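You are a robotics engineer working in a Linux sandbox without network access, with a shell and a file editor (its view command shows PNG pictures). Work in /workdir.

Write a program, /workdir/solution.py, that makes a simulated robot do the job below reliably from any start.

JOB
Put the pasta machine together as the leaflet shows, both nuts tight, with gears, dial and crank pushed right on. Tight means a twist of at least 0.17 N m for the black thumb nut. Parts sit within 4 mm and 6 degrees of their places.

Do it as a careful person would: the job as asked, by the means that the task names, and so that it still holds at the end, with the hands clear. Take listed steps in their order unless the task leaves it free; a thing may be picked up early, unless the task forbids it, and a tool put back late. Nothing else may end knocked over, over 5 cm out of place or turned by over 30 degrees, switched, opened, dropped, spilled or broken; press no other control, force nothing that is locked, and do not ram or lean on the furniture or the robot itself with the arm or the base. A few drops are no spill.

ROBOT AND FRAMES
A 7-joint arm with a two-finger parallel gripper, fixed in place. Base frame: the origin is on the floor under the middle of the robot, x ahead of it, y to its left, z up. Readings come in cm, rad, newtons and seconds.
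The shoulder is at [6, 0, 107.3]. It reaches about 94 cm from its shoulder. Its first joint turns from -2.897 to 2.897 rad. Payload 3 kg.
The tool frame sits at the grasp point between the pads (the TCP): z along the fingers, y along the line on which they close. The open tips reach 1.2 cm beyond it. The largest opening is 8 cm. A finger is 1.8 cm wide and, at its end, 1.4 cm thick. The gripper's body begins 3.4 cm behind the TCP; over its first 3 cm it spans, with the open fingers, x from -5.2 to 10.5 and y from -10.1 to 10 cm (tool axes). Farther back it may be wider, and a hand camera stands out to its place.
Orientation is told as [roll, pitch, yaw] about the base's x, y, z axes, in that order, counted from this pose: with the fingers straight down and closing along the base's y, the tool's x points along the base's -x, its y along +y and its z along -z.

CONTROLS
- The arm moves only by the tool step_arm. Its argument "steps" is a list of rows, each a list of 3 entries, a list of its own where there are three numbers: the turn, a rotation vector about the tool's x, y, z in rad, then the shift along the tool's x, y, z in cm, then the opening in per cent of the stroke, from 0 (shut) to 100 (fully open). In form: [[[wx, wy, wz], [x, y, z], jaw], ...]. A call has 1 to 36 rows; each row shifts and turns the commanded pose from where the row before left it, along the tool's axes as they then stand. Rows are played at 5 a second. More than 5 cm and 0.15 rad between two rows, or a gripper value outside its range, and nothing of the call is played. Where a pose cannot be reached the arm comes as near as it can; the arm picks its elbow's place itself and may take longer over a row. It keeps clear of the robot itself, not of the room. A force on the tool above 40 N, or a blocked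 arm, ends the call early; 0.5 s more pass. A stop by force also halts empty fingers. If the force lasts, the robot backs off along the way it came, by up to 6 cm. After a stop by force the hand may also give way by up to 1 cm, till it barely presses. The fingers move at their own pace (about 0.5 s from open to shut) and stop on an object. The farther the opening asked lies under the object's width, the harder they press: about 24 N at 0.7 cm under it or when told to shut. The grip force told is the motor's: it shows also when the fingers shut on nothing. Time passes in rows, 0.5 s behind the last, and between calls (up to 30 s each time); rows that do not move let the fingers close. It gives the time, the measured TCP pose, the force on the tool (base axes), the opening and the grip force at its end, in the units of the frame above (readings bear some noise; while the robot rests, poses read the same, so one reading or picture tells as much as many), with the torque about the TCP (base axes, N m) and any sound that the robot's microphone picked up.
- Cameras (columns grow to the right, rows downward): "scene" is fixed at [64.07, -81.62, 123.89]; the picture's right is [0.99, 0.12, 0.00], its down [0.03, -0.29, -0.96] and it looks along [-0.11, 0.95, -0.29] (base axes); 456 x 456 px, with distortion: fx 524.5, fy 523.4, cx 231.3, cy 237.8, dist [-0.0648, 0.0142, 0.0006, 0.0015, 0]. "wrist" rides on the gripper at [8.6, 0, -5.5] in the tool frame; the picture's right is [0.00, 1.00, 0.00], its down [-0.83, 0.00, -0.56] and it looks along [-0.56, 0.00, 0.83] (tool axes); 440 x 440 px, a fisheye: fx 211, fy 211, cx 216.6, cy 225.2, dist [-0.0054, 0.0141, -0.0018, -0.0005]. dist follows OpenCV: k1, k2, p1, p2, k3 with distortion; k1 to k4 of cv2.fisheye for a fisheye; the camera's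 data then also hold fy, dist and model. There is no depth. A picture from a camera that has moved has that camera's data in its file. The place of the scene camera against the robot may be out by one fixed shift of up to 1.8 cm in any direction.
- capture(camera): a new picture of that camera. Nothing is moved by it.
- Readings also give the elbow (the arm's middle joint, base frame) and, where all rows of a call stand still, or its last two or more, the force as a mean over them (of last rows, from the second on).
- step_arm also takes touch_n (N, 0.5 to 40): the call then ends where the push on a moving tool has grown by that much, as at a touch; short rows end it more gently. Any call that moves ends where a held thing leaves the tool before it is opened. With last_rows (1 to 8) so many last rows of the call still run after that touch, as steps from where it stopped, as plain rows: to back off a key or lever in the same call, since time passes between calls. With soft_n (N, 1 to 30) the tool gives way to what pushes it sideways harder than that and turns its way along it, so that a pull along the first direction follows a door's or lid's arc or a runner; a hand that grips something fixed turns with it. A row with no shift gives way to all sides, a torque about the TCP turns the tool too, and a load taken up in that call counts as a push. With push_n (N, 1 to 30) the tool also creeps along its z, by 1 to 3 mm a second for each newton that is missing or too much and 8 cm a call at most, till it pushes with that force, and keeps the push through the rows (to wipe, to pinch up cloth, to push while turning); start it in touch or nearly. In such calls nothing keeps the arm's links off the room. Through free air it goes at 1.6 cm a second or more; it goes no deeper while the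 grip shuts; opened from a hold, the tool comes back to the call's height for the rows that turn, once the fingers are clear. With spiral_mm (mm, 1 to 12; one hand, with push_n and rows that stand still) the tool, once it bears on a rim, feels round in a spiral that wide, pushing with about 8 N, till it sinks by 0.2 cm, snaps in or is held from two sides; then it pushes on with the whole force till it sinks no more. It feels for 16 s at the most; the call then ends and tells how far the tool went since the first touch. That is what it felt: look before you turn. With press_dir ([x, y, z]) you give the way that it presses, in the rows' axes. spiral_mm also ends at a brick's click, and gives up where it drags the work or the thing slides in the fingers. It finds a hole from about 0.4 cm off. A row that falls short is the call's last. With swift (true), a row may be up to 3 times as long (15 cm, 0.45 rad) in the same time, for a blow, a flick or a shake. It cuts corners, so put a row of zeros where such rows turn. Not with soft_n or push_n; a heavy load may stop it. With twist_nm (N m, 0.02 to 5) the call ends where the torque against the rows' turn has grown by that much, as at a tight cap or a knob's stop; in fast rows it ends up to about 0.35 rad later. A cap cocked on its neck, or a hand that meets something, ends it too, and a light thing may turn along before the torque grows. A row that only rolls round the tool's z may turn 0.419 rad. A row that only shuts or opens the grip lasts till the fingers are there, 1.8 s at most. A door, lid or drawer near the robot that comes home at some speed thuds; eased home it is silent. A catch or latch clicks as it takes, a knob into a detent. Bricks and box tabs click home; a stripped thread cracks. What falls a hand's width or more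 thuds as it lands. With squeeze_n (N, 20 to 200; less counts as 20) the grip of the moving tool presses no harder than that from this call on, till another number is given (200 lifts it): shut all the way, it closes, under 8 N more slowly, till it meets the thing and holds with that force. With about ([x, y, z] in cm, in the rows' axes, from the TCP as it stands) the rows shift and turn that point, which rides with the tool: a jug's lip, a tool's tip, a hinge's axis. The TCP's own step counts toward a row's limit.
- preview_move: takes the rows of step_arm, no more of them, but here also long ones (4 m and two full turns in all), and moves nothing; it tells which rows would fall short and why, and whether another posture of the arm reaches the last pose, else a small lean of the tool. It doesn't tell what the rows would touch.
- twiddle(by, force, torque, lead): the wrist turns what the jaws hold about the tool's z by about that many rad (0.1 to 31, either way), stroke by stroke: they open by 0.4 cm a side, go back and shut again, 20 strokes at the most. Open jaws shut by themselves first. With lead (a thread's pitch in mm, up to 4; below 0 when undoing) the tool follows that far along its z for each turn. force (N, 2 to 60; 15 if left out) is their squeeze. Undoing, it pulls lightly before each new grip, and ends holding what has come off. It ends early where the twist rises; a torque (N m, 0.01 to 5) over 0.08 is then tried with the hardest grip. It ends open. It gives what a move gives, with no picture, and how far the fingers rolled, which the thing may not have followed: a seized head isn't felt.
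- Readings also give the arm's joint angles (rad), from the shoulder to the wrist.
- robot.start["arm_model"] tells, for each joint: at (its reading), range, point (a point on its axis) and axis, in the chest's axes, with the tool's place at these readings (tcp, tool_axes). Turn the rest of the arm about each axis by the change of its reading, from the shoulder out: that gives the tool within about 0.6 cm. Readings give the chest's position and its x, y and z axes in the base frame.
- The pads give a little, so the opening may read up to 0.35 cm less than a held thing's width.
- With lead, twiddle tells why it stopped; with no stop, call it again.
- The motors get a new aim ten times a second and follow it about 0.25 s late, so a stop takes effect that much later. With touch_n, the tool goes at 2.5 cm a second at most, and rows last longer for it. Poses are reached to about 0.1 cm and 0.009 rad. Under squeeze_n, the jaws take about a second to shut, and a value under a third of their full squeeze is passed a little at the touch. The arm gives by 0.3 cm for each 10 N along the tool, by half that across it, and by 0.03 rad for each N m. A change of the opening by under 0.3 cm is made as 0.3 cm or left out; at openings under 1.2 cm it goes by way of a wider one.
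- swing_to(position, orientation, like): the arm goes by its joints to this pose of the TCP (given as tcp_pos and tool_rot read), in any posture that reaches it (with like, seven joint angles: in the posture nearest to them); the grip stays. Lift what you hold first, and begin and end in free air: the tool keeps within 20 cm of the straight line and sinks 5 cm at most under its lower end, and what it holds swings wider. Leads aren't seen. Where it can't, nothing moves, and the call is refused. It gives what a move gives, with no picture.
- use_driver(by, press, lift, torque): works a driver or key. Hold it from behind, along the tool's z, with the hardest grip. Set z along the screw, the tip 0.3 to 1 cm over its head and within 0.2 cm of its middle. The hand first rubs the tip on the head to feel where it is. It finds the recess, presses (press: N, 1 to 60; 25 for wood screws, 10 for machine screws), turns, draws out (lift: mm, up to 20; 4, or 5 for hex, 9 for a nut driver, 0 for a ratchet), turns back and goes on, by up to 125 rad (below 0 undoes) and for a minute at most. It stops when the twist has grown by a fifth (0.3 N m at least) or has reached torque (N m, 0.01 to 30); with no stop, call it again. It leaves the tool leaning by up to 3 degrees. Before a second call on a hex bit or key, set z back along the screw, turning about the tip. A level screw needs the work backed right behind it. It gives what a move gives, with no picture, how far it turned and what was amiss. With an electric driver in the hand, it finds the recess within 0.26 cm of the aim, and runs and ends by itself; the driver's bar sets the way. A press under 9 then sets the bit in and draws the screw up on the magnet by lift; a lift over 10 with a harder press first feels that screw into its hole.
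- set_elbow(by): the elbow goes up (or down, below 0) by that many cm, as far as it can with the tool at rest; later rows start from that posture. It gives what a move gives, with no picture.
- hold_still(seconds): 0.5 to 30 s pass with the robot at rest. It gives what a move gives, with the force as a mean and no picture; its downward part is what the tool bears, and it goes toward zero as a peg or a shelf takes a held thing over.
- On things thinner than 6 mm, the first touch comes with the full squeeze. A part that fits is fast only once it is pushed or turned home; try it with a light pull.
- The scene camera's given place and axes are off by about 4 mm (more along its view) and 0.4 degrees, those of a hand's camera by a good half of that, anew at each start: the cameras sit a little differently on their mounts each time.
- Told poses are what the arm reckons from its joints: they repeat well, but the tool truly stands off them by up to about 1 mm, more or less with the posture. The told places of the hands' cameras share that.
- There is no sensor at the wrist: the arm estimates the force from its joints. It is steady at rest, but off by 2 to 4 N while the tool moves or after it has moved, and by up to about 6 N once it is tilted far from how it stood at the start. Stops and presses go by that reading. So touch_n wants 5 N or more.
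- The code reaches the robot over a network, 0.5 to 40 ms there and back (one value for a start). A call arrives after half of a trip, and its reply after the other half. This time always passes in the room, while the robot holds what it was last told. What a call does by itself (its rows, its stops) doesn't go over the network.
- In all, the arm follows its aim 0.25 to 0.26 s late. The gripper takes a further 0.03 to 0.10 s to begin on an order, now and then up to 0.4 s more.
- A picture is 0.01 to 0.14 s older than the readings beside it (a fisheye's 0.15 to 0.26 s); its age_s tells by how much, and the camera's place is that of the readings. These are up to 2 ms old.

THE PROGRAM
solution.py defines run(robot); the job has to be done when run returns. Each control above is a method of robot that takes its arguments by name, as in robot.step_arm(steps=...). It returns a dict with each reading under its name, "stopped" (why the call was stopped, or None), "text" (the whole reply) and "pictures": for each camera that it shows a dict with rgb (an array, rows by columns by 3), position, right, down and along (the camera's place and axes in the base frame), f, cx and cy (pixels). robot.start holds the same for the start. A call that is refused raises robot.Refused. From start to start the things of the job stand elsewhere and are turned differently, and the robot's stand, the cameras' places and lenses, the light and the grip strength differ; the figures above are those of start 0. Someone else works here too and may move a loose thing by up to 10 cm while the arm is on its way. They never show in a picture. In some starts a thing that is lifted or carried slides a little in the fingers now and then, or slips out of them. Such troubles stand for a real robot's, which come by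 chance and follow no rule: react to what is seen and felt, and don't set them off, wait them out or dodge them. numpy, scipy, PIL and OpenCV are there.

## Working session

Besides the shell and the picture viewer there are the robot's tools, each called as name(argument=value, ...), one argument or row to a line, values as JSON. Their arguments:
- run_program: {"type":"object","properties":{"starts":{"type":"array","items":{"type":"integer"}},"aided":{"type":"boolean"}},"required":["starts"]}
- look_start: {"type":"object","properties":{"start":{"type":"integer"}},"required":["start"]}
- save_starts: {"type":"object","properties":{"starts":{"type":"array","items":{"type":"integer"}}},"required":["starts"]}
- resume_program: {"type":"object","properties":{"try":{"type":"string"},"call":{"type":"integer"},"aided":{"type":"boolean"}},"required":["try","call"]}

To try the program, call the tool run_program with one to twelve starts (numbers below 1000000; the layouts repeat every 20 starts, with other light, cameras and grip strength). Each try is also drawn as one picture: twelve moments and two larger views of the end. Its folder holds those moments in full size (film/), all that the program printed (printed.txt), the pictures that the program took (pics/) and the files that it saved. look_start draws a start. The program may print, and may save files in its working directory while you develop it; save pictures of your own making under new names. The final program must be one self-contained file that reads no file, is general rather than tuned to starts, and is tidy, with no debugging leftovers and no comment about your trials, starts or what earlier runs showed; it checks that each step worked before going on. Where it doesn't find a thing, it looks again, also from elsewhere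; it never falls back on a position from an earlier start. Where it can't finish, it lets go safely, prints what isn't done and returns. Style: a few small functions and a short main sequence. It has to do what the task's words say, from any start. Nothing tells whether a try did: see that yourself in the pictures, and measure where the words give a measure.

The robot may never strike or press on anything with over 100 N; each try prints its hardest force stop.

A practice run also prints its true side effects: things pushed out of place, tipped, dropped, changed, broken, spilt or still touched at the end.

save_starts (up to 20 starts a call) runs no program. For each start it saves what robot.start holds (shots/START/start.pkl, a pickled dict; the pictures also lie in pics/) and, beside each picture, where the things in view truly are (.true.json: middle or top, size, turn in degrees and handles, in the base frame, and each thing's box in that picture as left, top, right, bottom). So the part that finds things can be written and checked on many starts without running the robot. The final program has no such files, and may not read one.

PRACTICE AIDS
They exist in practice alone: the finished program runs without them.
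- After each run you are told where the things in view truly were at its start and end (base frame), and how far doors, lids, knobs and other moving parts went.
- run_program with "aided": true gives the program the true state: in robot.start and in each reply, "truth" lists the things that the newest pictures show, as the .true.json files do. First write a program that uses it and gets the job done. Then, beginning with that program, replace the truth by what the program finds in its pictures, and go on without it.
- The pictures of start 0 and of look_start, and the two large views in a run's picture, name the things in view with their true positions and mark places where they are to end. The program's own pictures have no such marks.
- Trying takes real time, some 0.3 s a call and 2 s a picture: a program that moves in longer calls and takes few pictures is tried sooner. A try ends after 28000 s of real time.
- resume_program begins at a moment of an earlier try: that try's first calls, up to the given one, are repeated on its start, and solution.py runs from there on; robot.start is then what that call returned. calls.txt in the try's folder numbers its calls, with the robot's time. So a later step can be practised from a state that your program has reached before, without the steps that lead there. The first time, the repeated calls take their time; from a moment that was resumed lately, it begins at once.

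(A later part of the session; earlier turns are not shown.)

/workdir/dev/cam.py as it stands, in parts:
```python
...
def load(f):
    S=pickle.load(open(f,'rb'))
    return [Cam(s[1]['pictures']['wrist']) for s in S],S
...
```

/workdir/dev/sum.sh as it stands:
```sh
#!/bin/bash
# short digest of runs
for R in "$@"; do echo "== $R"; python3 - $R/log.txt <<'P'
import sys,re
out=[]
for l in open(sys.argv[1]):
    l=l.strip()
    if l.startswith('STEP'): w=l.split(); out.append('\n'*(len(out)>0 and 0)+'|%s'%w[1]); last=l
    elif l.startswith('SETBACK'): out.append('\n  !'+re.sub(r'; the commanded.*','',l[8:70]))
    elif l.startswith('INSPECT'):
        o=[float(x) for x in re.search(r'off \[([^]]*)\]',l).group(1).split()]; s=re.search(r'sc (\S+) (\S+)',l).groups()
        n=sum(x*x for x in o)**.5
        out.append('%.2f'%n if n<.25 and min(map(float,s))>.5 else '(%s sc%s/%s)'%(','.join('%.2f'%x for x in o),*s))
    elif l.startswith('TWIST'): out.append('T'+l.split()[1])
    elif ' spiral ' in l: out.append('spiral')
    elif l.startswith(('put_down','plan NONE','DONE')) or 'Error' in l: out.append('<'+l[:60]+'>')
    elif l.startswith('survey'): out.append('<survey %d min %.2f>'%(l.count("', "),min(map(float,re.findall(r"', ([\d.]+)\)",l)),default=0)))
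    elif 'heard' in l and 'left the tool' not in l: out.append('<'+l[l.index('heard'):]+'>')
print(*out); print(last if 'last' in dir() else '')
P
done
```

```bash
cd /workdir; cat src/i_work.py src/z_main.py
```

```text
# ---------------------------------------------------------------- the work

ATTEMPTS = 8


class Fitter(Bench):
    """Takes the parts and mounts them."""

    held = None     # the part in the fingers
    grip = None
    hold = None     # its pose in the tool frame

    def plan_seat(self, part, step):
        spins = spun(X) if part.kind is CRANK else part.kind.twins
        ends = [self.frame.pose @ pose(step.seat + drop) @ spin for drop in step.drops for spin in spins]
        fees = np.repeat(norm(step.drops, axis=1), len(spins)) * 0.5
        steepest = 0.01 if part.kind is NUT else 1.0
        return plan(part, ends, fees, self.frame.pose[:3, :3] @ step.way, self.others(part) + self.fixed, steepest)

    def berths(self, part):
        """Free poses in which a part may be put down, and a fee for each: the more upright, the less."""
        ends = [home.pose @ twin for home in self.homes if home.kind is part.kind for twin in part.kind.twins]
        fees = [0] * len(ends)
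        for spot, up, heading in product(self.spots * (part.kind is not WIPER), part.kind.ups, np.arange(8) * np.pi / 4):
            ends.append(resting(part.kind, up, heading, spot))
            fees.append(0.5 + 2 * np.arccos(up @ Z))
        others = self.others(part)
        blocked = [max(overlap(Thing(part.kind, end), other) for other in others) > -0.3 for end in ends]
        return ends, np.where(blocked, np.inf, fees)

    def take(self, part, plan, views):
        """Grips a part as planned and lifts it."""
        arm, grip = self.arm, plan.grip
        arm.opening = min(8, grip.width + 0.6 + min(1.4, 2 * max(0, plan.room - 0.3)))
        arm.travel(plan.start @ grip.tool @ pose(-4 * Z))
        view = arm.look()
        part.pose, _ = fit(part.shape, plan.start, [*views, view], self.others(part), [0.15] * 3 + [0.02] * 3, 0.3)
        if tint(part, [view], self.others(part)) < 0.5 * tint(part, views, self.others(part)):
            raise Setback(f"the {part.kind.name} has moved")
        self.grip = grip
        arm.reach(part.pose @ grip.tool @ pose(-0.8 * Z))
        arm.reach(part.pose @ grip.tool)
        arm.jaws(0)
        if not -0.45 < arm.width - grip.width < 0.25:
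            raise Setback(f"the {part.kind.name} is not in the fingers")
        miss = inv(arm.tool) @ part.pose @ grip.tool
        self.held, self.hold = part, turn(rotvec(miss) * Y, miss[:3, 3] * (X + Z)) @ inv(grip.tool)
        arm.shift(3 * Z)

    def carry(self, place):
        self.arm.travel(place @ inv(self.hold), apply(self.hold, self.held.shape.corners))

    def measure_hold(self):
        """Measures how the part sits in the fingers. Returns the view."""
        part, view = self.held, self.arm.look()
        part.pose = self.arm.tool @ self.hold
        roll = 0.03 if part.kind is CRANK else 0.003
        refit(part, [view], self.others(part), [0.05, 0.02, 0.05, roll, 0.002, 0.003], [0.3, 0, 0.3, 0, 0.07, 0],
              self.arm.tool)
        self.hold = inv(self.arm.tool) @ part.pose
        return view

    def track(self, views):
        """Takes one more picture, and measures the held part and the frame."""
        views.append(self.measure_hold())
        self.refit_frame(views[-2:], self.held)

    def holding_at(self, spot):
        """The tool pose that brings the held part to a pose in the frame."""
        return self.frame.pose @ spot @ inv(self.hold)

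    def lacking(self, end, out):
        return ((inv(self.frame.pose) @ self.arm.tool @ self.hold)[:3, 3] - end[:3, 3]) @ out

    def insert(self, end, step):
        """Carries the held part to the frame and slides it in."""
        arm, out, end = self.arm, unit(step.way), inv(self.frame.pose) @ end
        short = (end[:3, 3] - step.seat) @ out
        entry = pose(step.way - short * out) @ end
        if step.kind is LOWER:
            end = pose(0.07 * np.sign(step.seat[0]) * X) @ end
        goal = pose((0 if short > 0.3 else -0.4) * out) @ end
        self.carry(self.frame.pose @ pose(2.3 * out) @ entry)
        for _ in range(3):
            views = []
            for _ in range(2):
                self.track(views)
                arm.reach(self.holding_at(entry))
            arm.feel(self.holding_at(goal), TOUCH, 0.3)
            if self.lacking(end, out) > step.slack:
                arm.grope(self.frame.pose[:3, :3] @ -out)
            if self.lacking(end, out) < step.slack:
                return
            arm.shift(self.frame.pose[:3, :3] @ out * (norm(step.way) + 1 - short - self.lacking(end, out)))
        raise Setback(f"the {step.kind.name} does not go in")

    def let_go(self):
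        self.held.pose, self.held = self.arm.tool @ self.hold, None
        self.arm.jaws(min(8, self.grip.width + 0.7))
        self.arm.feel(self.arm.aim @ pose(-4 * Z))

    def put_down(self, end):
        self.carry(pose(3 * Z) @ end)
        self.measure_hold()
        self.arm.reach(pose(1.5 * Z) @ end @ inv(self.hold))
        self.arm.feel(pose(-0.4 * Z) @ end @ inv(self.hold), TOUCH, 0.3)
        self.let_go()

    def push(self, part, step):
        """Pushes a part home with the finger tips."""
        arm, gap = self.arm, step.gap
        point, direction = apply(self.frame.pose, np.add(step.seat, step.shove[0])), self.frame.pose[:3, :3] @ step.shove[1]
        tool = pusher(point, direction, gap, self.others(part) + self.fixed)
        if tool is None:
            raise Setback(f"there is no room to push the {part.kind.name}")
        travel = (apply(self.frame.pose, step.seat) - part.place) @ direction
        start = pose(-(travel + 1.2) * direction) @ tool
        arm.opening = gap
        arm.travel(start @ pose(-3 * Z))
        arm.reach(start)
        arm.feel(pose((0.4 if gap else 0.05) * direction) @ tool, TOUCH, 0.3)
        part.pose = pose(direction * min(travel, travel + (arm.tool - tool)[:3, 3] @ direction)) @ part.pose
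        arm.shift(-1.5 * direction)

    def tighten(self, nut):
        """Screws a nut down its stud, stroke by stroke, till the wrist feels that it is tight."""
        arm, felt = self.arm, 0
        start = cartesian(np.r_[polar(pose(np.r_[nut.place[:2], self.level + 12.4]) @ DOWN)[:3], 3.3, 0, 0, 0])
        arm.opening = 3.6
        arm.travel(start)
        idle = arm.mean_twist()
        for stroke in range(16):
            arm.opening = 3.6
            arm.roll(polar(arm.tool)[3] - 3.3)
            arm.follow([start])
            arm.jaws(0)
            if not 2 < arm.width < 2.8:
                raise Setback("the thumb nut is not in the fingers")
            arm.follow([arm.aim @ pose(0.08 * Z)])
            stopped = arm.roll(4.7, twist_nm=0.3)
            if stopped or arm.twist - idle > 0.15 or stroke > 9:
                felt = arm.mean_twist() - idle
            arm.jaws(3.6)
            if felt > (0.26 if stroke < 12 else 0.2):
                nut.pose = pose(np.r_[nut.place[:2], self.level + 11.3])
                return arm.shift(3 * Z)
        raise Setback("the thumb nut does not get tight")

    def settle(self, part, step, fresh):
        """Checks whether a part is seated, and screws or pushes it on where that is the way.

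        A nut is always screwed on, and a fresh crank, which swings when it is let go, is always pushed.
        """
        pending = part.kind is NUT or part.kind is CRANK and fresh
        for _ in range(4):
            self.inspect(part, step)
            off = self.offset(part, step)
            if part.score > 0.3 and norm(off) < 0.35 and not pending:
                return True
            if part.score < 0.3 or not step.shove or norm(np.cross(off, step.shove[1])) > 0.7:
                return False
            if part.kind is NUT:
                self.tighten(part)
            else:
                self.push(part, step)
            pending = False

    def choose(self, step):
        """The loose part for a step: the one that is at its seat already, or else the nearest that can be taken."""
        if not any(part.kind is step.kind for part in self.loose):
            self.survey()
        parts = [part for part in self.loose if part.kind is step.kind]
        parts.sort(key=lambda part: norm(self.offset(part, step)))
        if not parts:
            raise Setback(f"the {step.kind.name} is not in sight")
        return next((part for part in parts if norm(self.offset(part, step)) < 8 or self.plan_seat(part, step)), parts[0])

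    def fetch(self, part, step):
        """Takes up the part for a step, first setting it down elsewhere as often as needed. Returns where it is to go."""
        for _ in range(4):
            on_frame = norm(self.offset(part, step)) < 4.5 and part.score > 0.45
            views = self.inspect(part, step) if on_frame else self.locate(part)
            if direct := self.plan_seat(part, step):
                self.take(part, direct, views)
                return direct.end
            detour = plan(part, *self.berths(part), 3 * Z, self.others(part) + self.fixed)
            if not detour:
                break
            self.take(part, detour, views)
            self.put_down(detour.end)
        raise Setback(f"the {part.kind.name} can't be gripped as it lies")

    def install(self, step):
        part = self.choose(step)
        if norm(self.offset(part, step)) > 4.5 or not self.settle(part, step, False):
            self.insert(self.fetch(part, step), step)
            self.let_go()
            if not self.settle(part, step, True):
                raise Setback(f"the {part.kind.name} is not seated")
        self.loose.remove(part)
        self.mounted.append(part)

    def review(self, step):
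        """Checks a mounted part again, and mounts it anew if it has come off."""
        for part in [part for part in self.mounted if part.kind is step.kind and norm(self.offset(part, step)) < 1]:
            self.mounted.remove(part)
            self.loose.append(part)
        self.install(step)

    def free_hand(self):
        """Puts down what is in the fingers, or notes where it was lost, and draws back."""
        arm, part = self.arm, self.held
        if part and arm.width < max(0.03, self.grip.width - 0.6):
            part.pose, self.held = arm.tool @ self.hold, None
        elif part:
            ends, fees = self.berths(part)
            place = roomiest(self.grip, ends, effort(np.array(ends) @ self.grip.tool) + fees, 3 * Z,
                             self.others(part) + self.fixed, TABLE)
            self.put_down(place[1] if place[0] < np.inf else pose(self.spots[0] - part.place * (1, 1, 1) + Z) @ part.pose)
        arm.jaws(min(8, arm.width + 0.7))
        arm.feel(arm.aim @ pose(-4 * Z))

    def attempt(self, action):
        """Tries an action, clearing up after each setback. Returns whether it worked."""
        for number in range(ATTEMPTS):
            try:
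                if number:
                    self.free_hand()
                if number and self.surveys:
                    self.check_frame()
                action()
                return True
            except (Setback, self.arm.robot.Refused) as setback:
                print(f"Setback: {setback}")
                if self.grip:
                    self.grip.cost += 0.1
        return False

    def withdraw(self):
        """Ends with empty fingers, well clear of the machine."""
        for _ in range(3):
            with suppress(Setback, self.arm.robot.Refused):
                self.free_hand()
                break
        self.arm.shift(8 * Z)


def run(robot):
    fitter = Fitter(robot)
    tasks = [("finding the frame", fitter.find_frame), ("finding the parts", fitter.survey)]
    tasks += [(f"mounting the {step.kind.name}", partial(fitter.install, step)) for step in STEPS]
    tasks += [(f"checking the {step.kind.name}", partial(fitter.review, step)) for step in STEPS[-5:]]
    while tasks and fitter.attempt(tasks[0][1]):
        tasks.pop(0)
    fitter.withdraw()
    print("Not done: " + ", ".join(name for name, _ in tasks) if tasks else "The pasta machine is put together.")
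```

```bash
cd /workdir; cat dev/hooks.py dev/x2.py dev/draw.py dev/lib.py dev/ed.py dev/t4.py; nproc; ls runs
```

```text
import pickle,time,traceback
np.set_printoptions(suppress=True,precision=2,linewidth=200)
LOG=open('log.txt','w'); NCALL=[0]; VIEWS=[]; PICS=[]
def log(*a): print(*a,file=LOG,flush=True)
class Spy:
    def __init__(s,r): s.r=r; s.start=r.start; s.Refused=r.Refused; s.truth=r.start.get('truth')
    def __getattr__(s,n):
        def call(**k):
            d=getattr(s.r,n)(**k); NCALL[0]+=1
            if d.get('truth'): s.truth=d['truth']
            if n=='capture': VIEWS.append((NCALL[0],{a:b for a,b in d['pictures']['wrist'].items()},s.width,d.get('truth')))
            elif n=='step_arm':
                s.width=d['width']; snd=[x for x in d['text'].split('\n') if 'sound' in x.lower() or 'heard' in x.lower()]
                log('   %d t%.0f'%(NCALL[0],d['clock']),len(k['steps']),k.get('touch_n','spiral' if 'spiral_mm' in k else ''),np.array(d['tcp_pos']),'F',np.array(d['contact_force']),'w',d['width'],d['grasp_force'],(d['stopped'] or '')[:70],*snd)
            elif n=='hold_still': s.width=d['width']
            else: s.width=d.get('width',s.width); log('   %d'%NCALL[0],n,k,[l for l in d['text'].split('\n') if not l.startswith(('chest','joint','elbow','truth'))])
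            return d
        return call
    width=8
def wrap(cls,name,after):
    f=getattr(cls,name)
    def g(self,*a,**k):
        r=f(self,*a,**k); after(self,r,*a,**k); return r
    setattr(cls,name,g)
def ang(M): return np.degrees(rotvec(M)).round(1)
def snap(view,P,half,items,others,text): PICS.append(picture(view,P,half,items,others,320,'%d %s'%(NCALL[0],text)))
LAST=[None]
wrap(Arm,'look',lambda s,r:LAST.__setitem__(0,r))
def _track(s,r,views):
    part=s.held
    L=inv(s.frame.pose)@part.pose
    log(' track',part.kind.name,L[:3,3],tilt(part,L),'hold',s.hold[:3,3],'frame',s.frame.place,'sc %.2f %.2f'%(part.score,s.frame.score))
    snap(LAST[0],part.place,part.shape.radius*.8+2.5,[(part.shape,part.pose),(FRAME.shape,s.frame.pose)],s.mounted,'track')
wrap(Fitter,'track',_track)
def _loc(s,r,part):
    log(' locate',part.kind.name,part.place,'tilt',np.degrees(np.arccos(part.pose[2,2].clip(-1,1))).round())
    snap(r[-1],part.place,part.shape.radius+1.5,[(part.shape,part.pose)],[],'locate')
wrap(Bench,'locate',_loc)
def _plan(s,r,part,step):
    if r is None: return log(' plan NONE',part.kind.name)
    a,L=r.start@r.grip.tool,inv(s.frame.pose)@r.end@r.grip.tool
    log(' plan',part.kind.name,'w',r.grip.width,'tcp in part',r.grip.tool[:3,3],'picktilt %.0f room %.2f'%(np.degrees(np.arccos(min(1,-a[2,2]))),r.room),'lean',np.degrees(np.arcsin(-L[:2,2])).round(),'cam',L[:2,0].round(),'end',(inv(s.frame.pose)@r.end)[:3,3])
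wrap(Fitter,'plan_seat',_plan)
wrap(Bench,'survey',lambda s,r:log(' survey',[(t.kind.name[:5],round(float(t.score),2)) for t in s.loose],[t.kind.name for t in s.fixed][:1]))
wrap(Bench,'find_frame',lambda s,r:log(' frame',s.frame.place,ang(s.frame.pose),'D',(inv(MOUNT)@s.arm.mount)[:3,3]))
def dump(bench):
    for i in range(0,len(PICS),20):
        ims=PICS[i:i+20]; ims+=[ims[0]*0]*(-len(ims)%5)
        cv2.imwrite('sheet%d.jpg'%(i//20),np.vstack([np.hstack(ims[j:j+5]) for j in range(0,len(ims),5)])[...,::-1])
    pickle.dump(dict(views=VIEWS,mount=bench.arm.mount,frame=bench.frame and bench.frame.pose),open('views.pkl','wb'))
ALLK={k.name:k for k in [FRAME,*STOCK]}
def checkpoint(b,tag):
    b.arm.read(b.arm.robot.hold_still(seconds=0.5))
    enc=lambda t:(t.kind.name,t.pose,None if t.kind.name in ALLK else t.shape.pieces)
    STATES[tag]=dict(call=NCALL[0],frame=b.frame.pose,mounted=[enc(t) for t in b.mounted],loose=[enc(t) for t in b.loose],fixed=[enc(t) for t in b.fixed],mount=b.arm.mount,bias=b.arm.bias,opening=b.arm.opening,level=b.level,homes=[enc(t) for t in b.homes],spots=b.spots,surveys=b.surveys)
    pickle.dump(STATES,open('states.pkl','wb')); log('CHECKPOINT',tag,NCALL[0])
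STATES={}
def restore(b,S):
    dec=lambda e:Thing(ALLK[e[0]] if e[2] is None else Kind(e[0],'',Solid(*e[2],spacing=.5)),e[1])
    b.frame=Thing(FRAME,S['frame']); b.mounted,b.loose,b.fixed=([dec(e) for e in S[k]] for k in ('mounted','loose','fixed'))
    b.arm.mount,b.arm.bias,b.arm.opening=S['mount'],S['bias'],S['opening']; b.arm.read(b.arm.robot.start); NCALL[0]=S['call']; b.level=S.get('level',74.5); b.homes=[dec(e) for e in S.get('homes',[])]; b.spots=S.get('spots',[]); b.surveys=S.get('surveys',1)
def truth(b,name):
    T=b.arm.robot.truth or []; f=[t for t in T if t['name']=='pasta machine frame']
    if not f: return ''
    F=turn(Z*f[0]['yaw']*DEGREE,f[0]['centre'])@pose((0,0,-6.1))
    if F[:3,0]@b.frame.pose[:3,0]<0: F=F@turn(Z*np.pi)
    return 'TRUE frame %s %s | '%(f[0]['centre'][:2],f[0]['yaw'])+'; '.join('%s y%.0f t%s'%(apply(inv(F),t['centre']).round(2),t['yaw']-f[0]['yaw'],t['tilt']) for t in T if (name if name=='pasta roller' else name.split()[-1]) in t['name'] and norm(apply(inv(F),t['centre']))<19)

def tilt(part,L): return min((ang(L@t) for t in part.kind.twins),key=norm)
def _insp(s,r,part,step):
    log(' INSPECT',part.kind.name,'off',s.offset(part,step),tilt(part,inv(s.frame.pose)@part.pose),'sc %.2f %.2f'%(part.score,s.frame.score),s.frame.place,truth(s,part.kind.name))
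    snap(LAST[0],part.place,part.shape.radius*.8+2.5,[(part.shape,part.pose)],s.others(part),'inspect')
wrap(Bench,'inspect',_insp)
wrap(Fitter,'lacking',lambda s,r,*a:log(' lacking %.2f'%r))
MISS=[]
def _read(s,r,reply,aim=None):
    if aim is not None and not r: MISS.append(np.r_[s.tool[:3,3]-aim[:3,3],ang(s.tool@inv(aim))])
wrap(Arm,'read',_read)

_init=Setback.__init__
def _sb(self,*a):
    _init(self,*a); log(' SETBACK',*a)
    if LAST[0] is not None: PICS.append(cv2.putText(cv2.resize(LAST[0].rgb.astype(np.uint8),(320,320)),'%d SETBACK'%NCALL[0],(4,15),0,.5,(255,255,0),1))
Setback.__init__=_sb
wrap(Fitter,'put_down',lambda s,r,end:log(' put_down',end[:3,3],'up',end[2,:3]))
ATTEMPTS=5
def _mt(s,r): log(' TWIST %.2f w%.2f'%(r,s.width))
wrap(Arm,'mean_twist',_mt)
_jaws=Arm.jaws; EXTRA=[1]
def jaws(s,o):
    if o==3.6 and EXTRA[0] and getattr(s,'lastmt',0)>0.28:
        EXTRA[0]=0; log(' TWIST extra'); p=polar(s.tool)[3]
        if p<0: _jaws(s,3.6); s.roll(p-3.3); _jaws(s,0)
        s.mean_twist(); s.roll(0.8); s.mean_twist()
    _jaws(s,o)
Arm.jaws=jaws
wrap(Arm,'mean_twist',lambda s,r:setattr(s,'lastmt',r))
def run(robot):
    b=Fitter(Spy(robot)); first=0
    try:
        if 'RESUME' in globals(): first=RESUME[0]; restore(b,RESUME[1])
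        else: assert b.attempt(b.find_frame) and b.attempt(b.survey)
        for i,step in list(enumerate(STEPS+STEPS[-5:]))[first:]:
            checkpoint(b,i); log('STEP',i,step.kind.name,'real %.0f cpu %.0f'%(time.time()-T0,time.process_time()))
            assert b.attempt(partial(b.install if i<17 else b.review,step))
        b.withdraw(); log('DONE'); print('DONE')
    except Exception: log(traceback.format_exc()[-600:]); print(traceback.format_exc()[-100:])
    dump(b)
T0=time.time()
def picture(view,P,half,items=(),others=(),n=400,text=''):
    "upright pinhole view at P with outlines of items [(shape,pose)]"
    P=np.asarray(P,float); d=P-view.eye; L=norm(d); d=d/L
    r=-view.camera[:3,0]; r=unit(r-d*(r@d)); dn=np.cross(d,r)
    a=(np.arange(n)-(n-1)/2)*2*half/n
    im=np.ascontiguousarray(np.clip(view.sample(view.project(P+a[None,:,None]*r+a[:,None,None]*dn)),0,255).astype(np.uint8))
    for k,(shape,T) in enumerate(items):
        q=apply(T,view.outline(shape,T,others if k==0 else list(others)+[Thing(Kind('','',items[0][0]),items[0][1])])[0])-view.eye
        for u,v in np.stack([q@r,q@dn],-1)*(L/(q@d))[:,None]*n/(2*half)+(n-1)/2:
            if 0<=u<n and 0<=v<n: cv2.circle(im,(int(u*16),int(v*16)),12,[(0,255,0),(0,255,255),(255,0,255)][k%3],-1,cv2.LINE_AA,4)
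    cv2.putText(im,text,(4,15),0,.5,(0,0,0),3); cv2.putText(im,text,(4,15),0,.5,(255,255,255),1)
    return im
import glob,pickle,time,sys
for _f in sorted(glob.glob('/workdir/src/[a-y]_*.py')): exec(compile(open(_f).read(),_f,'exec'))
np.set_printoptions(suppress=True,precision=3,linewidth=170)
def sheet(ims,cols,out='/workdir/v/a.png'):
    ims=list(ims)
    while len(ims)%cols: ims.append(ims[0]*0)
    cv2.imwrite(out,np.vstack([np.hstack(ims[j:j+cols]) for j in range(0,len(ims),cols)])[...,::-1])
exec(open('/workdir/dev/draw.py').read())
KINDS={'pasta machine frame':FRAME,'flour catcher':CATCHER,'roller wiper':WIPER,'pasta roller':ROLLER,'roller cover':COVER,'feed hopper':HOPPER,'brass gear':GEAR,'thickness dial':DIAL,'pasta crank':CRANK,'lower bearing':LOWER,'upper bearing':UPPER}
def truth_things(T):
    out=[]
    for t in T:
        k=KINDS.get(t['name'])
        if k is None: continue
        yaw=t['yaw']+{ROLLER:90,GEAR:180,DIAL:180,CRANK:90}.get(k,0)
        P=turn(Z*yaw*DEGREE,t['centre'])@pose({FRAME:(0,0,-6.1),CATCHER:(0,.3,-1.3),CRANK:(0,-2.4,0)}.get(k,(0,0,0)))
        th=Thing(k,P); th.tilt=t['tilt']; out.append(th)
    return out
def why(p,ends,way,obs,F,steepest=1.15):
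    import collections
    floor=min(BOARD,apply(p.pose,p.shape.corners)[:,2].min())
    for label,places,w,fl in (('take',p.pose@np.array(p.kind.twins),3*Z,floor),('leave',np.array(ends),way,TABLE)):
        rows=[]
        for gi,g in enumerate(grips(p.kind)):
            for P in places:
                T=P@g.tool; lean=np.degrees(np.arccos(np.clip(-T[2,2],-1,1)))
                if lean<62: rows.append((lean+g.cost*30,gi,T,g))
        rows.sort(key=lambda r:r[0]); out=[]
        for c,gi,T,g in rows[:why.n]:
            e=effort(T); L=inv(F)@T; worst=min([(room(T,g.width,w,[o],fl-9),o.kind.name[:5]) for o in obs]+[(room(T,g.width,w,[],fl),'floor')])
            out.append('g%d l%s c%s e%.1f %.2f %s'%(gi,np.degrees(np.arcsin(-L[:2,2])).round().astype(int),L[:2,0].round().astype(int),e,*worst))
        print('   ',label,'; '.join(out))
why.n=8
def load_views(run):
    D=pickle.load(open(run+'/views.pkl','rb'))
    return {n:View(p,w,D['mount']) for n,p,w,t in D['views']},{n:t for n,p,w,t in D['views']},D
ALLK={k.name:k for k in [FRAME,*STOCK]}
def load_state(run,tag):
    S=pickle.load(open(run+'/states.pkl','rb'))[tag]
    dec=lambda e:Thing(ALLK[e[0]] if e[2] is None else Kind(e[0],'',Solid(*e[2],spacing=.5)),e[1])
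    b=Fitter.__new__(Fitter); b.homes=[dec(e) for e in S.get("homes",[])]; b.spots=S.get("spots",[]); b.level=S.get("level"); b.surveys=1; b.frame=Thing(FRAME,S['frame']); b.mounted,b.loose,b.fixed=([dec(e) for e in S[k]] for k in ('mounted','loose','fixed'))
    return b
from scipy.spatial import cKDTree
def dimfit(build,params,groups,free=None,iters=8,spread=(.3,.3,.3,.01,.01,.03),prior=.15,reach0=3):
    "groups: [views,pose,others]; refines params (dict) and poses"
    names=list(free or params); P=dict(params); spread=np.array(spread)
    starts=[g[1].copy() for g in groups]
    for it in range(iters):
        S=build(**P); tree=cKDTree(np.hstack([S.edges[0],abs(S.edges[1])*3,(S.edges[2]+S.edges[3])*.3])); D=[]
        for n in names:
            S2=build(**{**P,n:P[n]+.004}); t2=cKDTree(np.hstack([S2.edges[0],abs(S2.edges[1])*3,(S2.edges[2]+S2.edges[3])*.3]))
            d=S2.edges[0][t2.query(tree.data)[1]]-S.edges[0]; d-=S.edges[1]*dot(d,S.edges[1])[:,None]; d[norm(d,axis=1)>.012]=0; D.append(d/.004)
        D=np.array(D); pt=cKDTree(S.edges[0]); N=len(names)+6*len(groups); H=np.zeros((N,N)); g=np.zeros(N); k=len(names); W=[]
        for gi,(views,T,others) in enumerate(groups):
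            idx=np.r_[0:k,k+6*gi:k+6*gi+6]
            for v,o in outlines(views,S,T,others):
                pts=apply(T,o[0]); off,sl,w=v.edges(pts,o[1]@T[:3,:3].T,max(1.5,reach0*(1-it/(iters-2)))); sl_l=sl@T[:3,:3]
                J=np.hstack([(D[:,pt.query(o[0])[1]]*sl_l).sum(-1).T,sl_l,np.cross(o[0],sl_l)])
                H[np.ix_(idx,idx)]+=J.T*w@J/3; g[idx]+=J.T*w@off/3; W.append(w.mean())
            M=inv(starts[gi])@T; H[idx[k:],idx[k:]]+=spread**-2; g[idx[k:]]-=np.r_[M[:3,3],rotvec(M)]/spread**2
        H[range(k),range(k)]+=prior**-2; g[:k]-=np.array([P[n]-params[n] for n in names])/prior**2
        x=np.linalg.solve(H,g)
        for n,d in zip(names,x): P[n]+=d
        for gi,G in enumerate(groups): s=x[k+6*gi:k+6*gi+6]; G[1]=G[1]@turn(s[3:],s[:3])
    sd=np.sqrt(np.diag(inv(H)))
    print(' '.join('%s=%.3f(%.3f)'%(n,P[n],s) for n,s in zip(names,sd)),'w %.3f'%np.mean(W)); return P
def allstates(run): return pickle.load(open(run+'/states.pkl','rb'))
def topview(b,run=None,out=None,half=55,extra=()):
    "chart of the first survey with known things drawn"
    V,T,D=load_views(run); S=allstates(run); n0=S[min(S)]['call']; views=[V[n] for n in sorted(V) if n<n0][-10:]
    ch=Chart(views,b.frame.place,half,TABLE-1.2); im=np.ascontiguousarray(sum(w[...,None]*v.sample(p) for v,p,w in zip(ch.views,ch.pixels,ch.weights)).clip(0,255).astype(np.uint8))
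    px=lambda P:((np.asarray(P)[...,:2]-ch.grid[0,0,:2])/CELL).astype(np.int32)
    for t in b.others()+b.fixed+list(extra):
        for pc in t.shape.pieces: cv2.polylines(im,[cv2.convexHull(px(apply(t.pose,pc)))],True,(0,255,0) if t not in b.fixed else (255,0,255),1)
    for i,s in enumerate(b.spots): cv2.putText(im,str(i),tuple(map(int,px(s)+(-4,-4))),0,.4,(0,0,255),1,bottomLeftOrigin=True)
    return im[::-1]
def sub(f,a,b,n=1):
    f='/workdir/src/'+f if '/' not in f else f
    s=open(f).read(); assert a in s,(f,a); open(f,'w').write(s.replace(a,b,n))
def between(f,a,b,new):
    f='/workdir/src/'+f if '/' not in f else f
    s=open(f).read(); i=s.index(a); j=s.index(b,i) if b else len(s); open(f,'w').write(s[:i]+new+s[j:])
from lib import *
cal=pickle.load(open('cal9.pkl','rb'))
for st in map(int,sys.argv[1:]):
    S=pickle.load(open(f'../runs/009_start{st}/shots.pkl','rb'))
    V=[View(s[1]['pictures']['wrist'],8,cal[st][0]) for s in S[:-1] if s[0]!='cal']
    TT=truth_things(S[-1][1]['truth']); t0=time.time()
    f=search(FRAME,Chart([View(S[-1][1]['pictures']['wrist'],8,MOUNT)],S[-1][1]['tcp_pos'],55),[],cal[st][1][:3,0])
    print(st,'frame',[(round(float(s),2),(t.place-cal[st][1][:3,3]).round(1)) for s,t in [(t.score,t) for t in f]],'%.0fs'%(time.time()-t0))
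    known=[Thing(FRAME,cal[st][1])]; out=[]; ch=Chart(V,known[0].place,58)
    L=find_leaflet(ch,known[0]); known+=L; print('  leaflet',[(apply(inv(known[0].pose),l.place).round(1),l.shape.corners[:,0].max().round(1),np.degrees(rotvec(inv(known[0].pose)@l.pose)[2]).round()) for l in L])
    for k,n in STOCK.items():
        r=[(t.score,t) for t in search(k,ch,known,known[0].pose[:3,0],n)]
        for i,(s,t) in enumerate(r):
            c=[x for x in TT if x.kind is k]
            if c:
                x=min(c,key=lambda x:norm(x.place-t.place)); e='e%.1f y%.0f'%(norm(x.place-t.place),np.degrees(np.arctan2(*(inv(x.pose)@t.pose)[[1,0],0])))
            else: e='z%.1f'%t.place[2]
            out.append('%s%s %.2f %s t%.0f'%('(' if i>=n else '',k.name[:5],s,e,np.degrees(np.arccos(t.pose[2,2].clip(-1,1)))))
        if len(r)<n: out.append('MISSING '+k.name)
        known+=[t for s,t in r[:n]]
    print('  ',' | '.join(out),'%.0fs'%(time.time()-t0))
2
002_start1
003_start14
004_start14
005_start14
006_start14
007_start12
008_start17
009_start0
009_start1
009_start10
009_start11
009_start13
009_start15
009_start16
009_start19
009_start2
009_start5
009_start6
009_start8
010_start3
011_start23
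012_start23
013_start23
014_start23
015_start23
016_start23
017_start23
018_start22
018_start24
019_start22
020_start22
020_start25
021_start22
022_start22
023_start25
023_start30
023_start41
023_start56
```

View /workdir/start0/pics/000_scene.png

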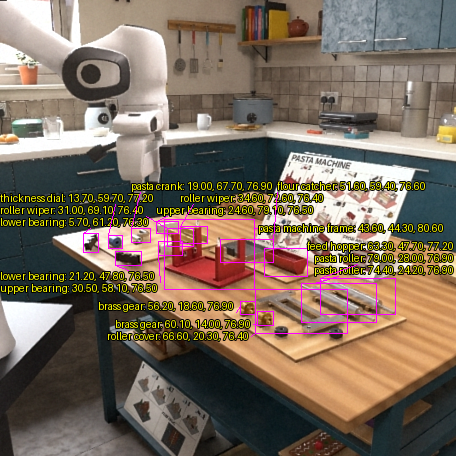

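```bash
cd /workdir; dev/sum.sh runs/023*; grep -n "SETBACK\|CHECKPOINT" runs/023_start41/log.txt | head -40; ls runs/023_start41; head -5 runs/023_start41/calls.txt
```

```text
== runs/023_start25
<survey 17 min 0.43> |0 (-0.09,-3.56,-0.22 sc0.67/0.80) 0.18 |1 0.06 |2 spiral (0.59,-0.29,0.23 sc0.77/0.82) 
  !the wiper is not seated (0.63,-0.29,0.22 sc0.73/0.80) (0.64,-0.29,0.22 sc0.77/0.79) 0.07 |3 0.05 |4 spiral 0.07 |5 0.03 |6 0.05 |7 0.08 |8 0.04 |9 
  !the frame is not where it was <put_down [28.89 49.95 75.5 ] up [-0. -0.  1.]> <plan NONE cover> 
  !the cover can't be gripped as it lies <plan NONE cover> 
  !the cover is not in the fingers 
  !the cover has moved 
  !the cover has moved <AssertionError>
STEP 9 cover real 1028 cpu 133
== runs/023_start30

  !the frame is not in sight <survey 17 min 0.57> |0 (0.04,-3.41,0.31 sc0.68/0.88) (0.02,-0.05,0.29 sc0.72/0.79) |1 
  !something is in the way 
  !something is in the way 
  !something is in the way 0.12 |2 <plan NONE wiper> 
  !the wiper can't be gripped as it lies <plan NONE wiper> <plan NONE wiper> 
  !the wiper can't be gripped as it lies <plan NONE wiper> <plan NONE wiper> 
  !the wiper can't be gripped as it lies <plan NONE wiper> <plan NONE wiper> 
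  !the wiper can't be gripped as it lies <plan NONE wiper> <plan NONE wiper> 
  !the wiper can't be gripped as it lies <AssertionError>
STEP 2 wiper real 522 cpu 116
== runs/023_start41
<survey 17 min 0.76> |0 (-0.08,-3.58,0.02 sc0.82/0.90) 0.11 |1 
  !the wiper has moved 0.07 |2 0.06 |3 spiral 0.03 |4 0.07 |5 
  !the arm can't get there 
  !the arm can't get there 
  !the arm can't get there 
  !the arm can't get there 
  !something is in the way 
  !the arm can't get there 
  !the arm can't get there 
  !the arm can't get there <AssertionError>
STEP 5 roller real 676 cpu 114
== runs/023_start56
<survey 17 min 0.61> |0 (-0.00,-3.51,-0.02 sc0.63/0.90) 0.05 |1 spiral spiral (-0.04,-0.08,0.29 sc0.69/0.86) |2 0.07 |3 0.10 |4 0.08 |5 0.06 |6 0.10 |7 0.05 |8 <plan NONE upper bearing> <plan NONE upper bearing> 
  !the upper bearing can't be gripped as it lies <plan NONE upper bearing> <plan NONE upper bearing> 
  !the upper bearing can't be gripped as it lies <plan NONE upper bearing> <plan NONE upper bearing> 
  !the upper bearing can't be gripped as it lies <plan NONE upper bearing> <plan NONE upper bearing> 
  !the upper bearing can't be gripped as it lies <plan NONE upper bearing> <plan NONE upper bearing> 
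  !the upper bearing can't be gripped as it lies <AssertionError>
STEP 8 upper bearing real 900 cpu 128
18:CHECKPOINT 0 32
53:CHECKPOINT 1 66
62: SETBACK the wiper has moved
92:CHECKPOINT 2 104
119:CHECKPOINT 3 129
148:CHECKPOINT 4 156
175:CHECKPOINT 5 181
179: SETBACK the arm can't get there
183: SETBACK the arm can't get there
185: SETBACK the arm can't get there
189: SETBACK the arm can't get there
192: SETBACK something is in the way
199: SETBACK the arm can't get there
203: SETBACK the arm can't get there
205: SETBACK the arm can't get there
calls.txt
film
film.png
log.txt
pics
printed.txt
sheet0.jpg
sheet1.jpg
solution.py
states.pkl
views.pkl
1 0.0 s capture
2 9.6 s step_arm
3 9.6 s capture
4 12.0 s step_arm
5 12.0 s capture
```

```bash
cd /workdir; python3 - <<'P'
import pickle,glob
f=sorted(glob.glob('shots/*/start.pkl'))
print(len(f))
for g in f[:20]:
    S=pickle.load(open(g,'rb'))
    print(g,S['tcp_pos'],S.get('joint angles') or S.get('joint_angles') or list(S))
S=pickle.load(open(f[0],'rb'))
print(S['arm_model'])
P
```

```text
20
shots/0/start.pkl [37.57, 12.25, 103.11] [0.363, -0.62, 0.007, 2.768, 0.005, 0.993, 0.368]
shots/1/start.pkl [35.08, -33.78, 101.24] [-0.824, -0.229, -0.037, 2.487, -0.01, 0.883, -0.852]
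shots/10/start.pkl [40.68, 26.47, 101.93] [0.646, -0.269, 0.007, 2.508, 0.002, 0.901, 0.651]
shots/11/start.pkl [39.42, 39.83, 99.86] [0.866, 0.005, 0.007, 2.262, 0.0, 0.873, 0.873]
shots/12/start.pkl [38.86, 6.41, 109.89] [0.239, -0.703, -0.04, 2.642, -0.028, 1.203, 0.218]
shots/13/start.pkl [49.9, -7.27, 104.8] [-0.096, -0.281, -0.066, 2.438, -0.021, 0.984, -0.148]
shots/14/start.pkl [43.88, -18.59, 103.88] [0.103, -0.398, -0.539, 2.517, -0.241, 0.983, -0.265]
shots/15/start.pkl [42.82, 35.42, 108.44] [0.747, -0.119, 0.019, 2.171, 0.003, 1.089, 0.766]
shots/16/start.pkl [33.09, 43.77, 106.12] [0.981, -0.086, 0.035, 2.196, 0.005, 1.031, 1.012]
shots/17/start.pkl [48.75, 8.05, 107.11] [0.182, -0.337, 0.003, 2.431, 0.002, 1.047, 0.185]
shots/18/start.pkl [44.43, 30.03, 102.54] [0.663, -0.124, 0.0, 2.337, 0.0, 0.927, 0.663]
shots/19/start.pkl [16.44, 38.87, 110.5] [1.29, -0.473, 0.017, 2.459, 0.009, 1.154, 1.302]
shots/2/start.pkl [47.52, 9.9, 103.0] [0.216, -0.314, 0.017, 2.522, 0.005, 0.934, 0.229]
shots/3/start.pkl [39.6, 28.03, 101.9] [0.693, -0.264, 0.002, 2.505, 0.0, 0.901, 0.695]
shots/4/start.pkl [43.57, 30.19, 105.35] [0.677, -0.175, 0.0, 2.316, 0.0, 0.998, 0.677]
shots/5/start.pkl [42.36, 23.69, 104.15] [0.576, -0.307, 0.002, 2.484, 0.0, 0.965, 0.578]
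shots/6/start.pkl [18.17, 34.33, 102.72] [1.141, -0.52, 0.089, 2.704, 0.054, 0.956, 1.187]
shots/7/start.pkl [28.89, 34.87, 101.31] [0.99, -0.318, 0.0, 2.573, 0.0, 0.887, 0.99]
shots/8/start.pkl [9.45, 51.74, 105.68] [1.368, -0.072, 0.134, 2.19, 0.01, 1.021, 1.496]
shots/9/start.pkl [19.09, 46.74, 104.15] [1.295, -0.152, 0.003, 2.325, 0.0, 0.969, 1.297]
{'at': [0.3632, -0.62029, 0.00733, 2.76757, 0.00454, 0.99309, 0.36739], 'range': [[-2.86234, 2.86234], [-1.72788, 1.72788], [-2.86234, 2.86234], [0.10472, 3.03687], [-2.86234, 2.86234], [-0.57596, 3.12414], [-3.64774, 2.07694]], 'point': [[6.0, 0.0, 0.0], [6.0, 0.0, 0.0], [-11.17, -6.52, 25.71], [-4.91, -4.08, 30.51], [29.33, 9.1, 16.49], [29.33, 9.1, 16.49], [37.55, 12.25, 5.8]], 'axis': [[0.0, 0.0, 1.0], [-0.3552, 0.9348, 0.0], [-0.5433, -0.2065, 0.8138], [-0.3607, 0.9327, -0.0042], [0.7827, 0.3003, -0.5452], [-0.3584, 0.9336, -0.0004], [0.0012, 0.0001, -1.0]], 'slides': [False, False, False, False, False, False, False], 'tcp': [37.57, 12.25, -4.2], 'tool_axes': [[-1.0, 0.0008, -0.0012], [0.0008, 1.0, 0.0001], [0.0012, 0.0001, -1.0]]}
```

```bash
cd /workdir; sed -n 148,210p runs/023_start41/log.txt | cut -c1-190; python3 - <<'P'
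import pickle
S=pickle.load(open('shots/1/start.pkl','rb')); print(list(S)); print(S['arm_model']); print(S['text'][:1500])
P
```

```text
CHECKPOINT 4 156
STEP 4 lower bearing real 599 cpu 109
 plan lower bearing w 1.1 tcp in part [-0.   0.   0.9] picktilt 2 room 1.00 lean [0. 0.] cam [ 0. -1.] end [7.8  0.   6.25]
   157 t378 16  [56.11  1.93 91.42] F [-1.6  0.2  1.5] w 7.96 0.0 
   159 t380 11  [63.48 17.47 91.42] F [-0.4  0.2  0.5] w 7.96 0.0 
 locate lower bearing [59.17  9.59 76.64] tilt 1.0
 plan lower bearing w 1.1 tcp in part [-0.   0.   0.9] picktilt 1 room 1.00 lean [0. 0.] cam [ 0. -1.] end [7.8  0.   6.25]
   161 t386 10  [59.29  9.45 90.79] F [-0.4  0.1  0. ] w 3.06 0.0 
   162 t391 12 8 [59.28  9.53 81.44] F [-0.2  1.8  0.8] w 3.06 0.1 
   164 t393 6 8 [59.22  9.54 78.21] F [-0.6  0.7  0.5] w 3.06 0.1 
   165 t394 3 8 [59.23  9.56 77.46] F [-0.8  0.7  0.5] w 3.06 0.0 
   166 t396 5  [59.23  9.56 77.46] F [-0.8  0.7  0.5] w 1.05 37.2 
   167 t398 5 25 [59.17  9.57 80.41] F [-0.7  0.  -0.9] w 1.05 36.9 
   168 t404 27  [ 31.5  -30.56  91.72] F [-0.9  0.8  0.4] w 1.05 37.4 
   169 t406 5 8 [ 31.5  -30.56  89.22] F [-1.4  0.3 -0.4] w 1.05 37.4 
 track lower bearing [ 7.88  0.1  13.76] [-0.   0.1 -0.2] hold [-0.    0.01  0.9 ] frame [ 37.92 -26.    74.6 ] sc 0.83 0.82
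   171 t408 5 8 [ 31.48 -30.43  87.02] F [-1.3  1.4  0. ] w 1.05 37.6 
 track lower bearing [ 7.81  0.06 11.56] [-0.   0.1  0. ] hold [-0.01  0.01  0.91] frame [ 37.88 -25.99  74.6 ] sc 0.79 0.89
   173 t410 3 8 [ 31.46 -30.36  87.02] F [-2.4  0.3  0.4] w 1.05 36.9 
   174 t414 22 8 [ 31.42 -30.42  81.7 ] F [-0.4 -0.7  0.3] w 1.05 37.1 stopped in row 20: the force on the tool passed its limit at 40 N (the
 lacking -0.01
 lacking -0.01
   175 t416 5  [ 31.43 -30.42  81.69] F [-1.6  0.9  0. ] w 1.84 0.0 
   176 t419 6 8 [ 31.44 -30.44  85.69] F [-0.7  1.3  0.7] w 1.84 0.1 
   177 t420 7  [ 29.58 -27.54  91.59] F [-0.1  1.1  0.3] w 7.99 0.0 
   179 t423 10  [ 29.6  -41.94  91.56] F [-1.3  0.5  0. ] w 7.99 0.1 
 INSPECT lower bearing off [ 0.02 -0.02 -0.06] [-0.1  0.2  0.1] sc 0.86 0.85 [ 37.85 -25.99  74.6 ] TRUE frame [37.9, -26.1] -146.0 | [-7.79  0.07  6.2 ] y180 t0; [ 7.79 -0.07  6.2 ] y180 t0
CHECKPOINT 5 181
STEP 5 roller real 676 cpu 114
 plan roller w 2.5 tcp in part [-0.   0.   0.3] picktilt 6 room 0.25 lean [-0.  0.] cam [1. 0.] end [ 0.   -1.35  7.42]
   182 t426 11  [ 24.81 -45.63  91.63] F [1.6 0.4 0.9] w 7.99 0.3 
 SETBACK the arm can't get there
   183 t428 5  [ 24.73 -45.64  91.62] F [-0.6  0.7  1.6] w 7.99 0.0 
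   184 t430 6 8 [ 24.72 -45.63  95.63] F [-0.5  0.1  0.5] w 7.99 0.0 
   185 t434 18  [ 38.79 -18.97  91.54] F [0.  0.3 0.4] w 7.99 0.0 
 SETBACK the arm can't get there
   186 t437 11  [ 34.2  -18.46 101.06] F [-0.6  0.6  1. ] w 7.99 0.0 
 SETBACK the arm can't get there
   187 t439 5  [ 34.21 -18.46 101.05] F [-0.6  0.7  1. ] w 7.99 0.0 
   188 t441 7 8 [ 34.23 -18.49 105.  ] F [-0.4 -0.2 -0.7] w 7.99 0.0 
   189 t444 10  [ 36.92 -21.97  91.54] F [-0.8  0.5  0.9] w 7.99 0.0 
 SETBACK the arm can't get there
   190 t446 9  [ 32.83 -20.46 101.05] F [0.  0.4 0.2] w 7.99 0.1 
   191 t447 3 8 [ 32.71 -20.67 101.06] F [-0.4  0.7 -0.1] w 7.99 0.1 
 SETBACK something is in the way
   192 t449 5  [ 32.71 -20.67 101.06] F [-0.4  0.7 -0.1] w 7.99 0.0 
   193 t451 6 8 [ 32.65 -20.66 105.03] F [-0.3 -0.2  0.9] w 7.99 0.0 
   194 t454 9  [ 36.2  -22.87  91.58] F [-1.7  0.8  0.7] w 7.99 0.1 
   196 t456 11  [ 36.4  -37.37  91.54] F [-0.2  1.   0.4] w 7.99 0.0 
 plan roller w 2.5 tcp in part [-0.   0.   0.3] picktilt 6 room 0.25 lean [-0.  0.] cam [1. 0.] end [ 0.   -1.35  7.42]
   198 t459 14  [ 26.12 -45.98  91.6 ] F [0.8 1.6 0.4] w 7.99 0.2 
 SETBACK the arm can't get there
   199 t460 5  [ 26.13 -45.96  91.6 ] F [0.6 1.5 0.5] w 7.99 0.1 
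   200 t463 7 8 [ 26.08 -45.96  95.59] F [-0.7  0.8  0.2] w 7.99 0.0 
   201 t467 17  [ 39.89 -19.42  91.48] F [-0.6  0.6  0.8] w 7.99 0.0 
 SETBACK the arm can't get there
   202 t470 12  [ 35.05 -18.84 101.07] F [-0.7  0.3  0.9] w 7.99 0.0 
 SETBACK the arm can't get there
Traceback (most recent call last):
  File "solution.py", line 1326, in run
    assert b.attempt(partial(b.install if i<17 else b.review,step))
           ~~~~~~~~~^^^^^^^^^^^^^^^^^^^^^^^^^^^^^^^^^^^^^^^^^^^^^^^
AssertionError
['stopped', 'text', 'clock', 'tcp_pos', 'tool_rot', 'contact_force', 'wrist_torque', 'width', 'grasp_force', 'joint angles', 'elbow', 'chest position', 'chest axes', 'pictures', 'arm_model']
{'at': [-0.8231, -0.22864, -0.03648, 2.48709, -0.0103, 0.88349, -0.85155], 'range': [[-2.86234, 2.86234], [-1.72788, 1.72788], [-2.86234, 2.86234], [0.10472, 3.03687], [-2.86234, 2.86234], [-0.57596, 3.12414], [-3.64774, 2.07694]], 'point': [[6.0, 0.0, 0.0], [6.0, 0.0, 0.0], [1.13, 5.25, 30.78], [6.37, -0.84, 32.65], [29.29, -27.16, 14.64], [29.29, -27.16, 14.64], [35.09, -33.78, 3.94]], 'axis': [[0.0, 0.0, 1.0], [0.7332, 0.68, 0.0], [-0.1541, 0.1662, 0.974], [0.7569, 0.6535, 0.0083], [0.5089, -0.5814, -0.6348], [0.7526, 0.6585, 0.0003], [0.0, 0.0005, -1.0]], 'slides': [False, False, False, False, False, False, False], 'tcp': [35.09, -33.78, -6.06], 'tool_axes': [[-1.0, 0.0006, 0.0], [0.0006, 1.0, 0.0005], [0.0, 0.0005, -1.0]]}
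clock: 0.0
tcp_pos: [35.08, -33.78, 101.24]
tool_rot: [0.0, 0.0, 0.0]
contact_force: [0.0, 0.0, 0.0]
wrist_torque: [0.0, 0.0, 0.0]
width: 8.01
grasp_force: 0.0
joint angles: [-0.824, -0.229, -0.037, 2.487, -0.01, 0.883, -0.852]
elbow: [6.41, -0.79, 139.92]
chest position: [-0.01, 0.01, 107.31]
chest axes: [[1.0, -0.0002, 0.0], [0.0002, 1.0, 0.0], [0.0, 0.0, 1.0]]
```

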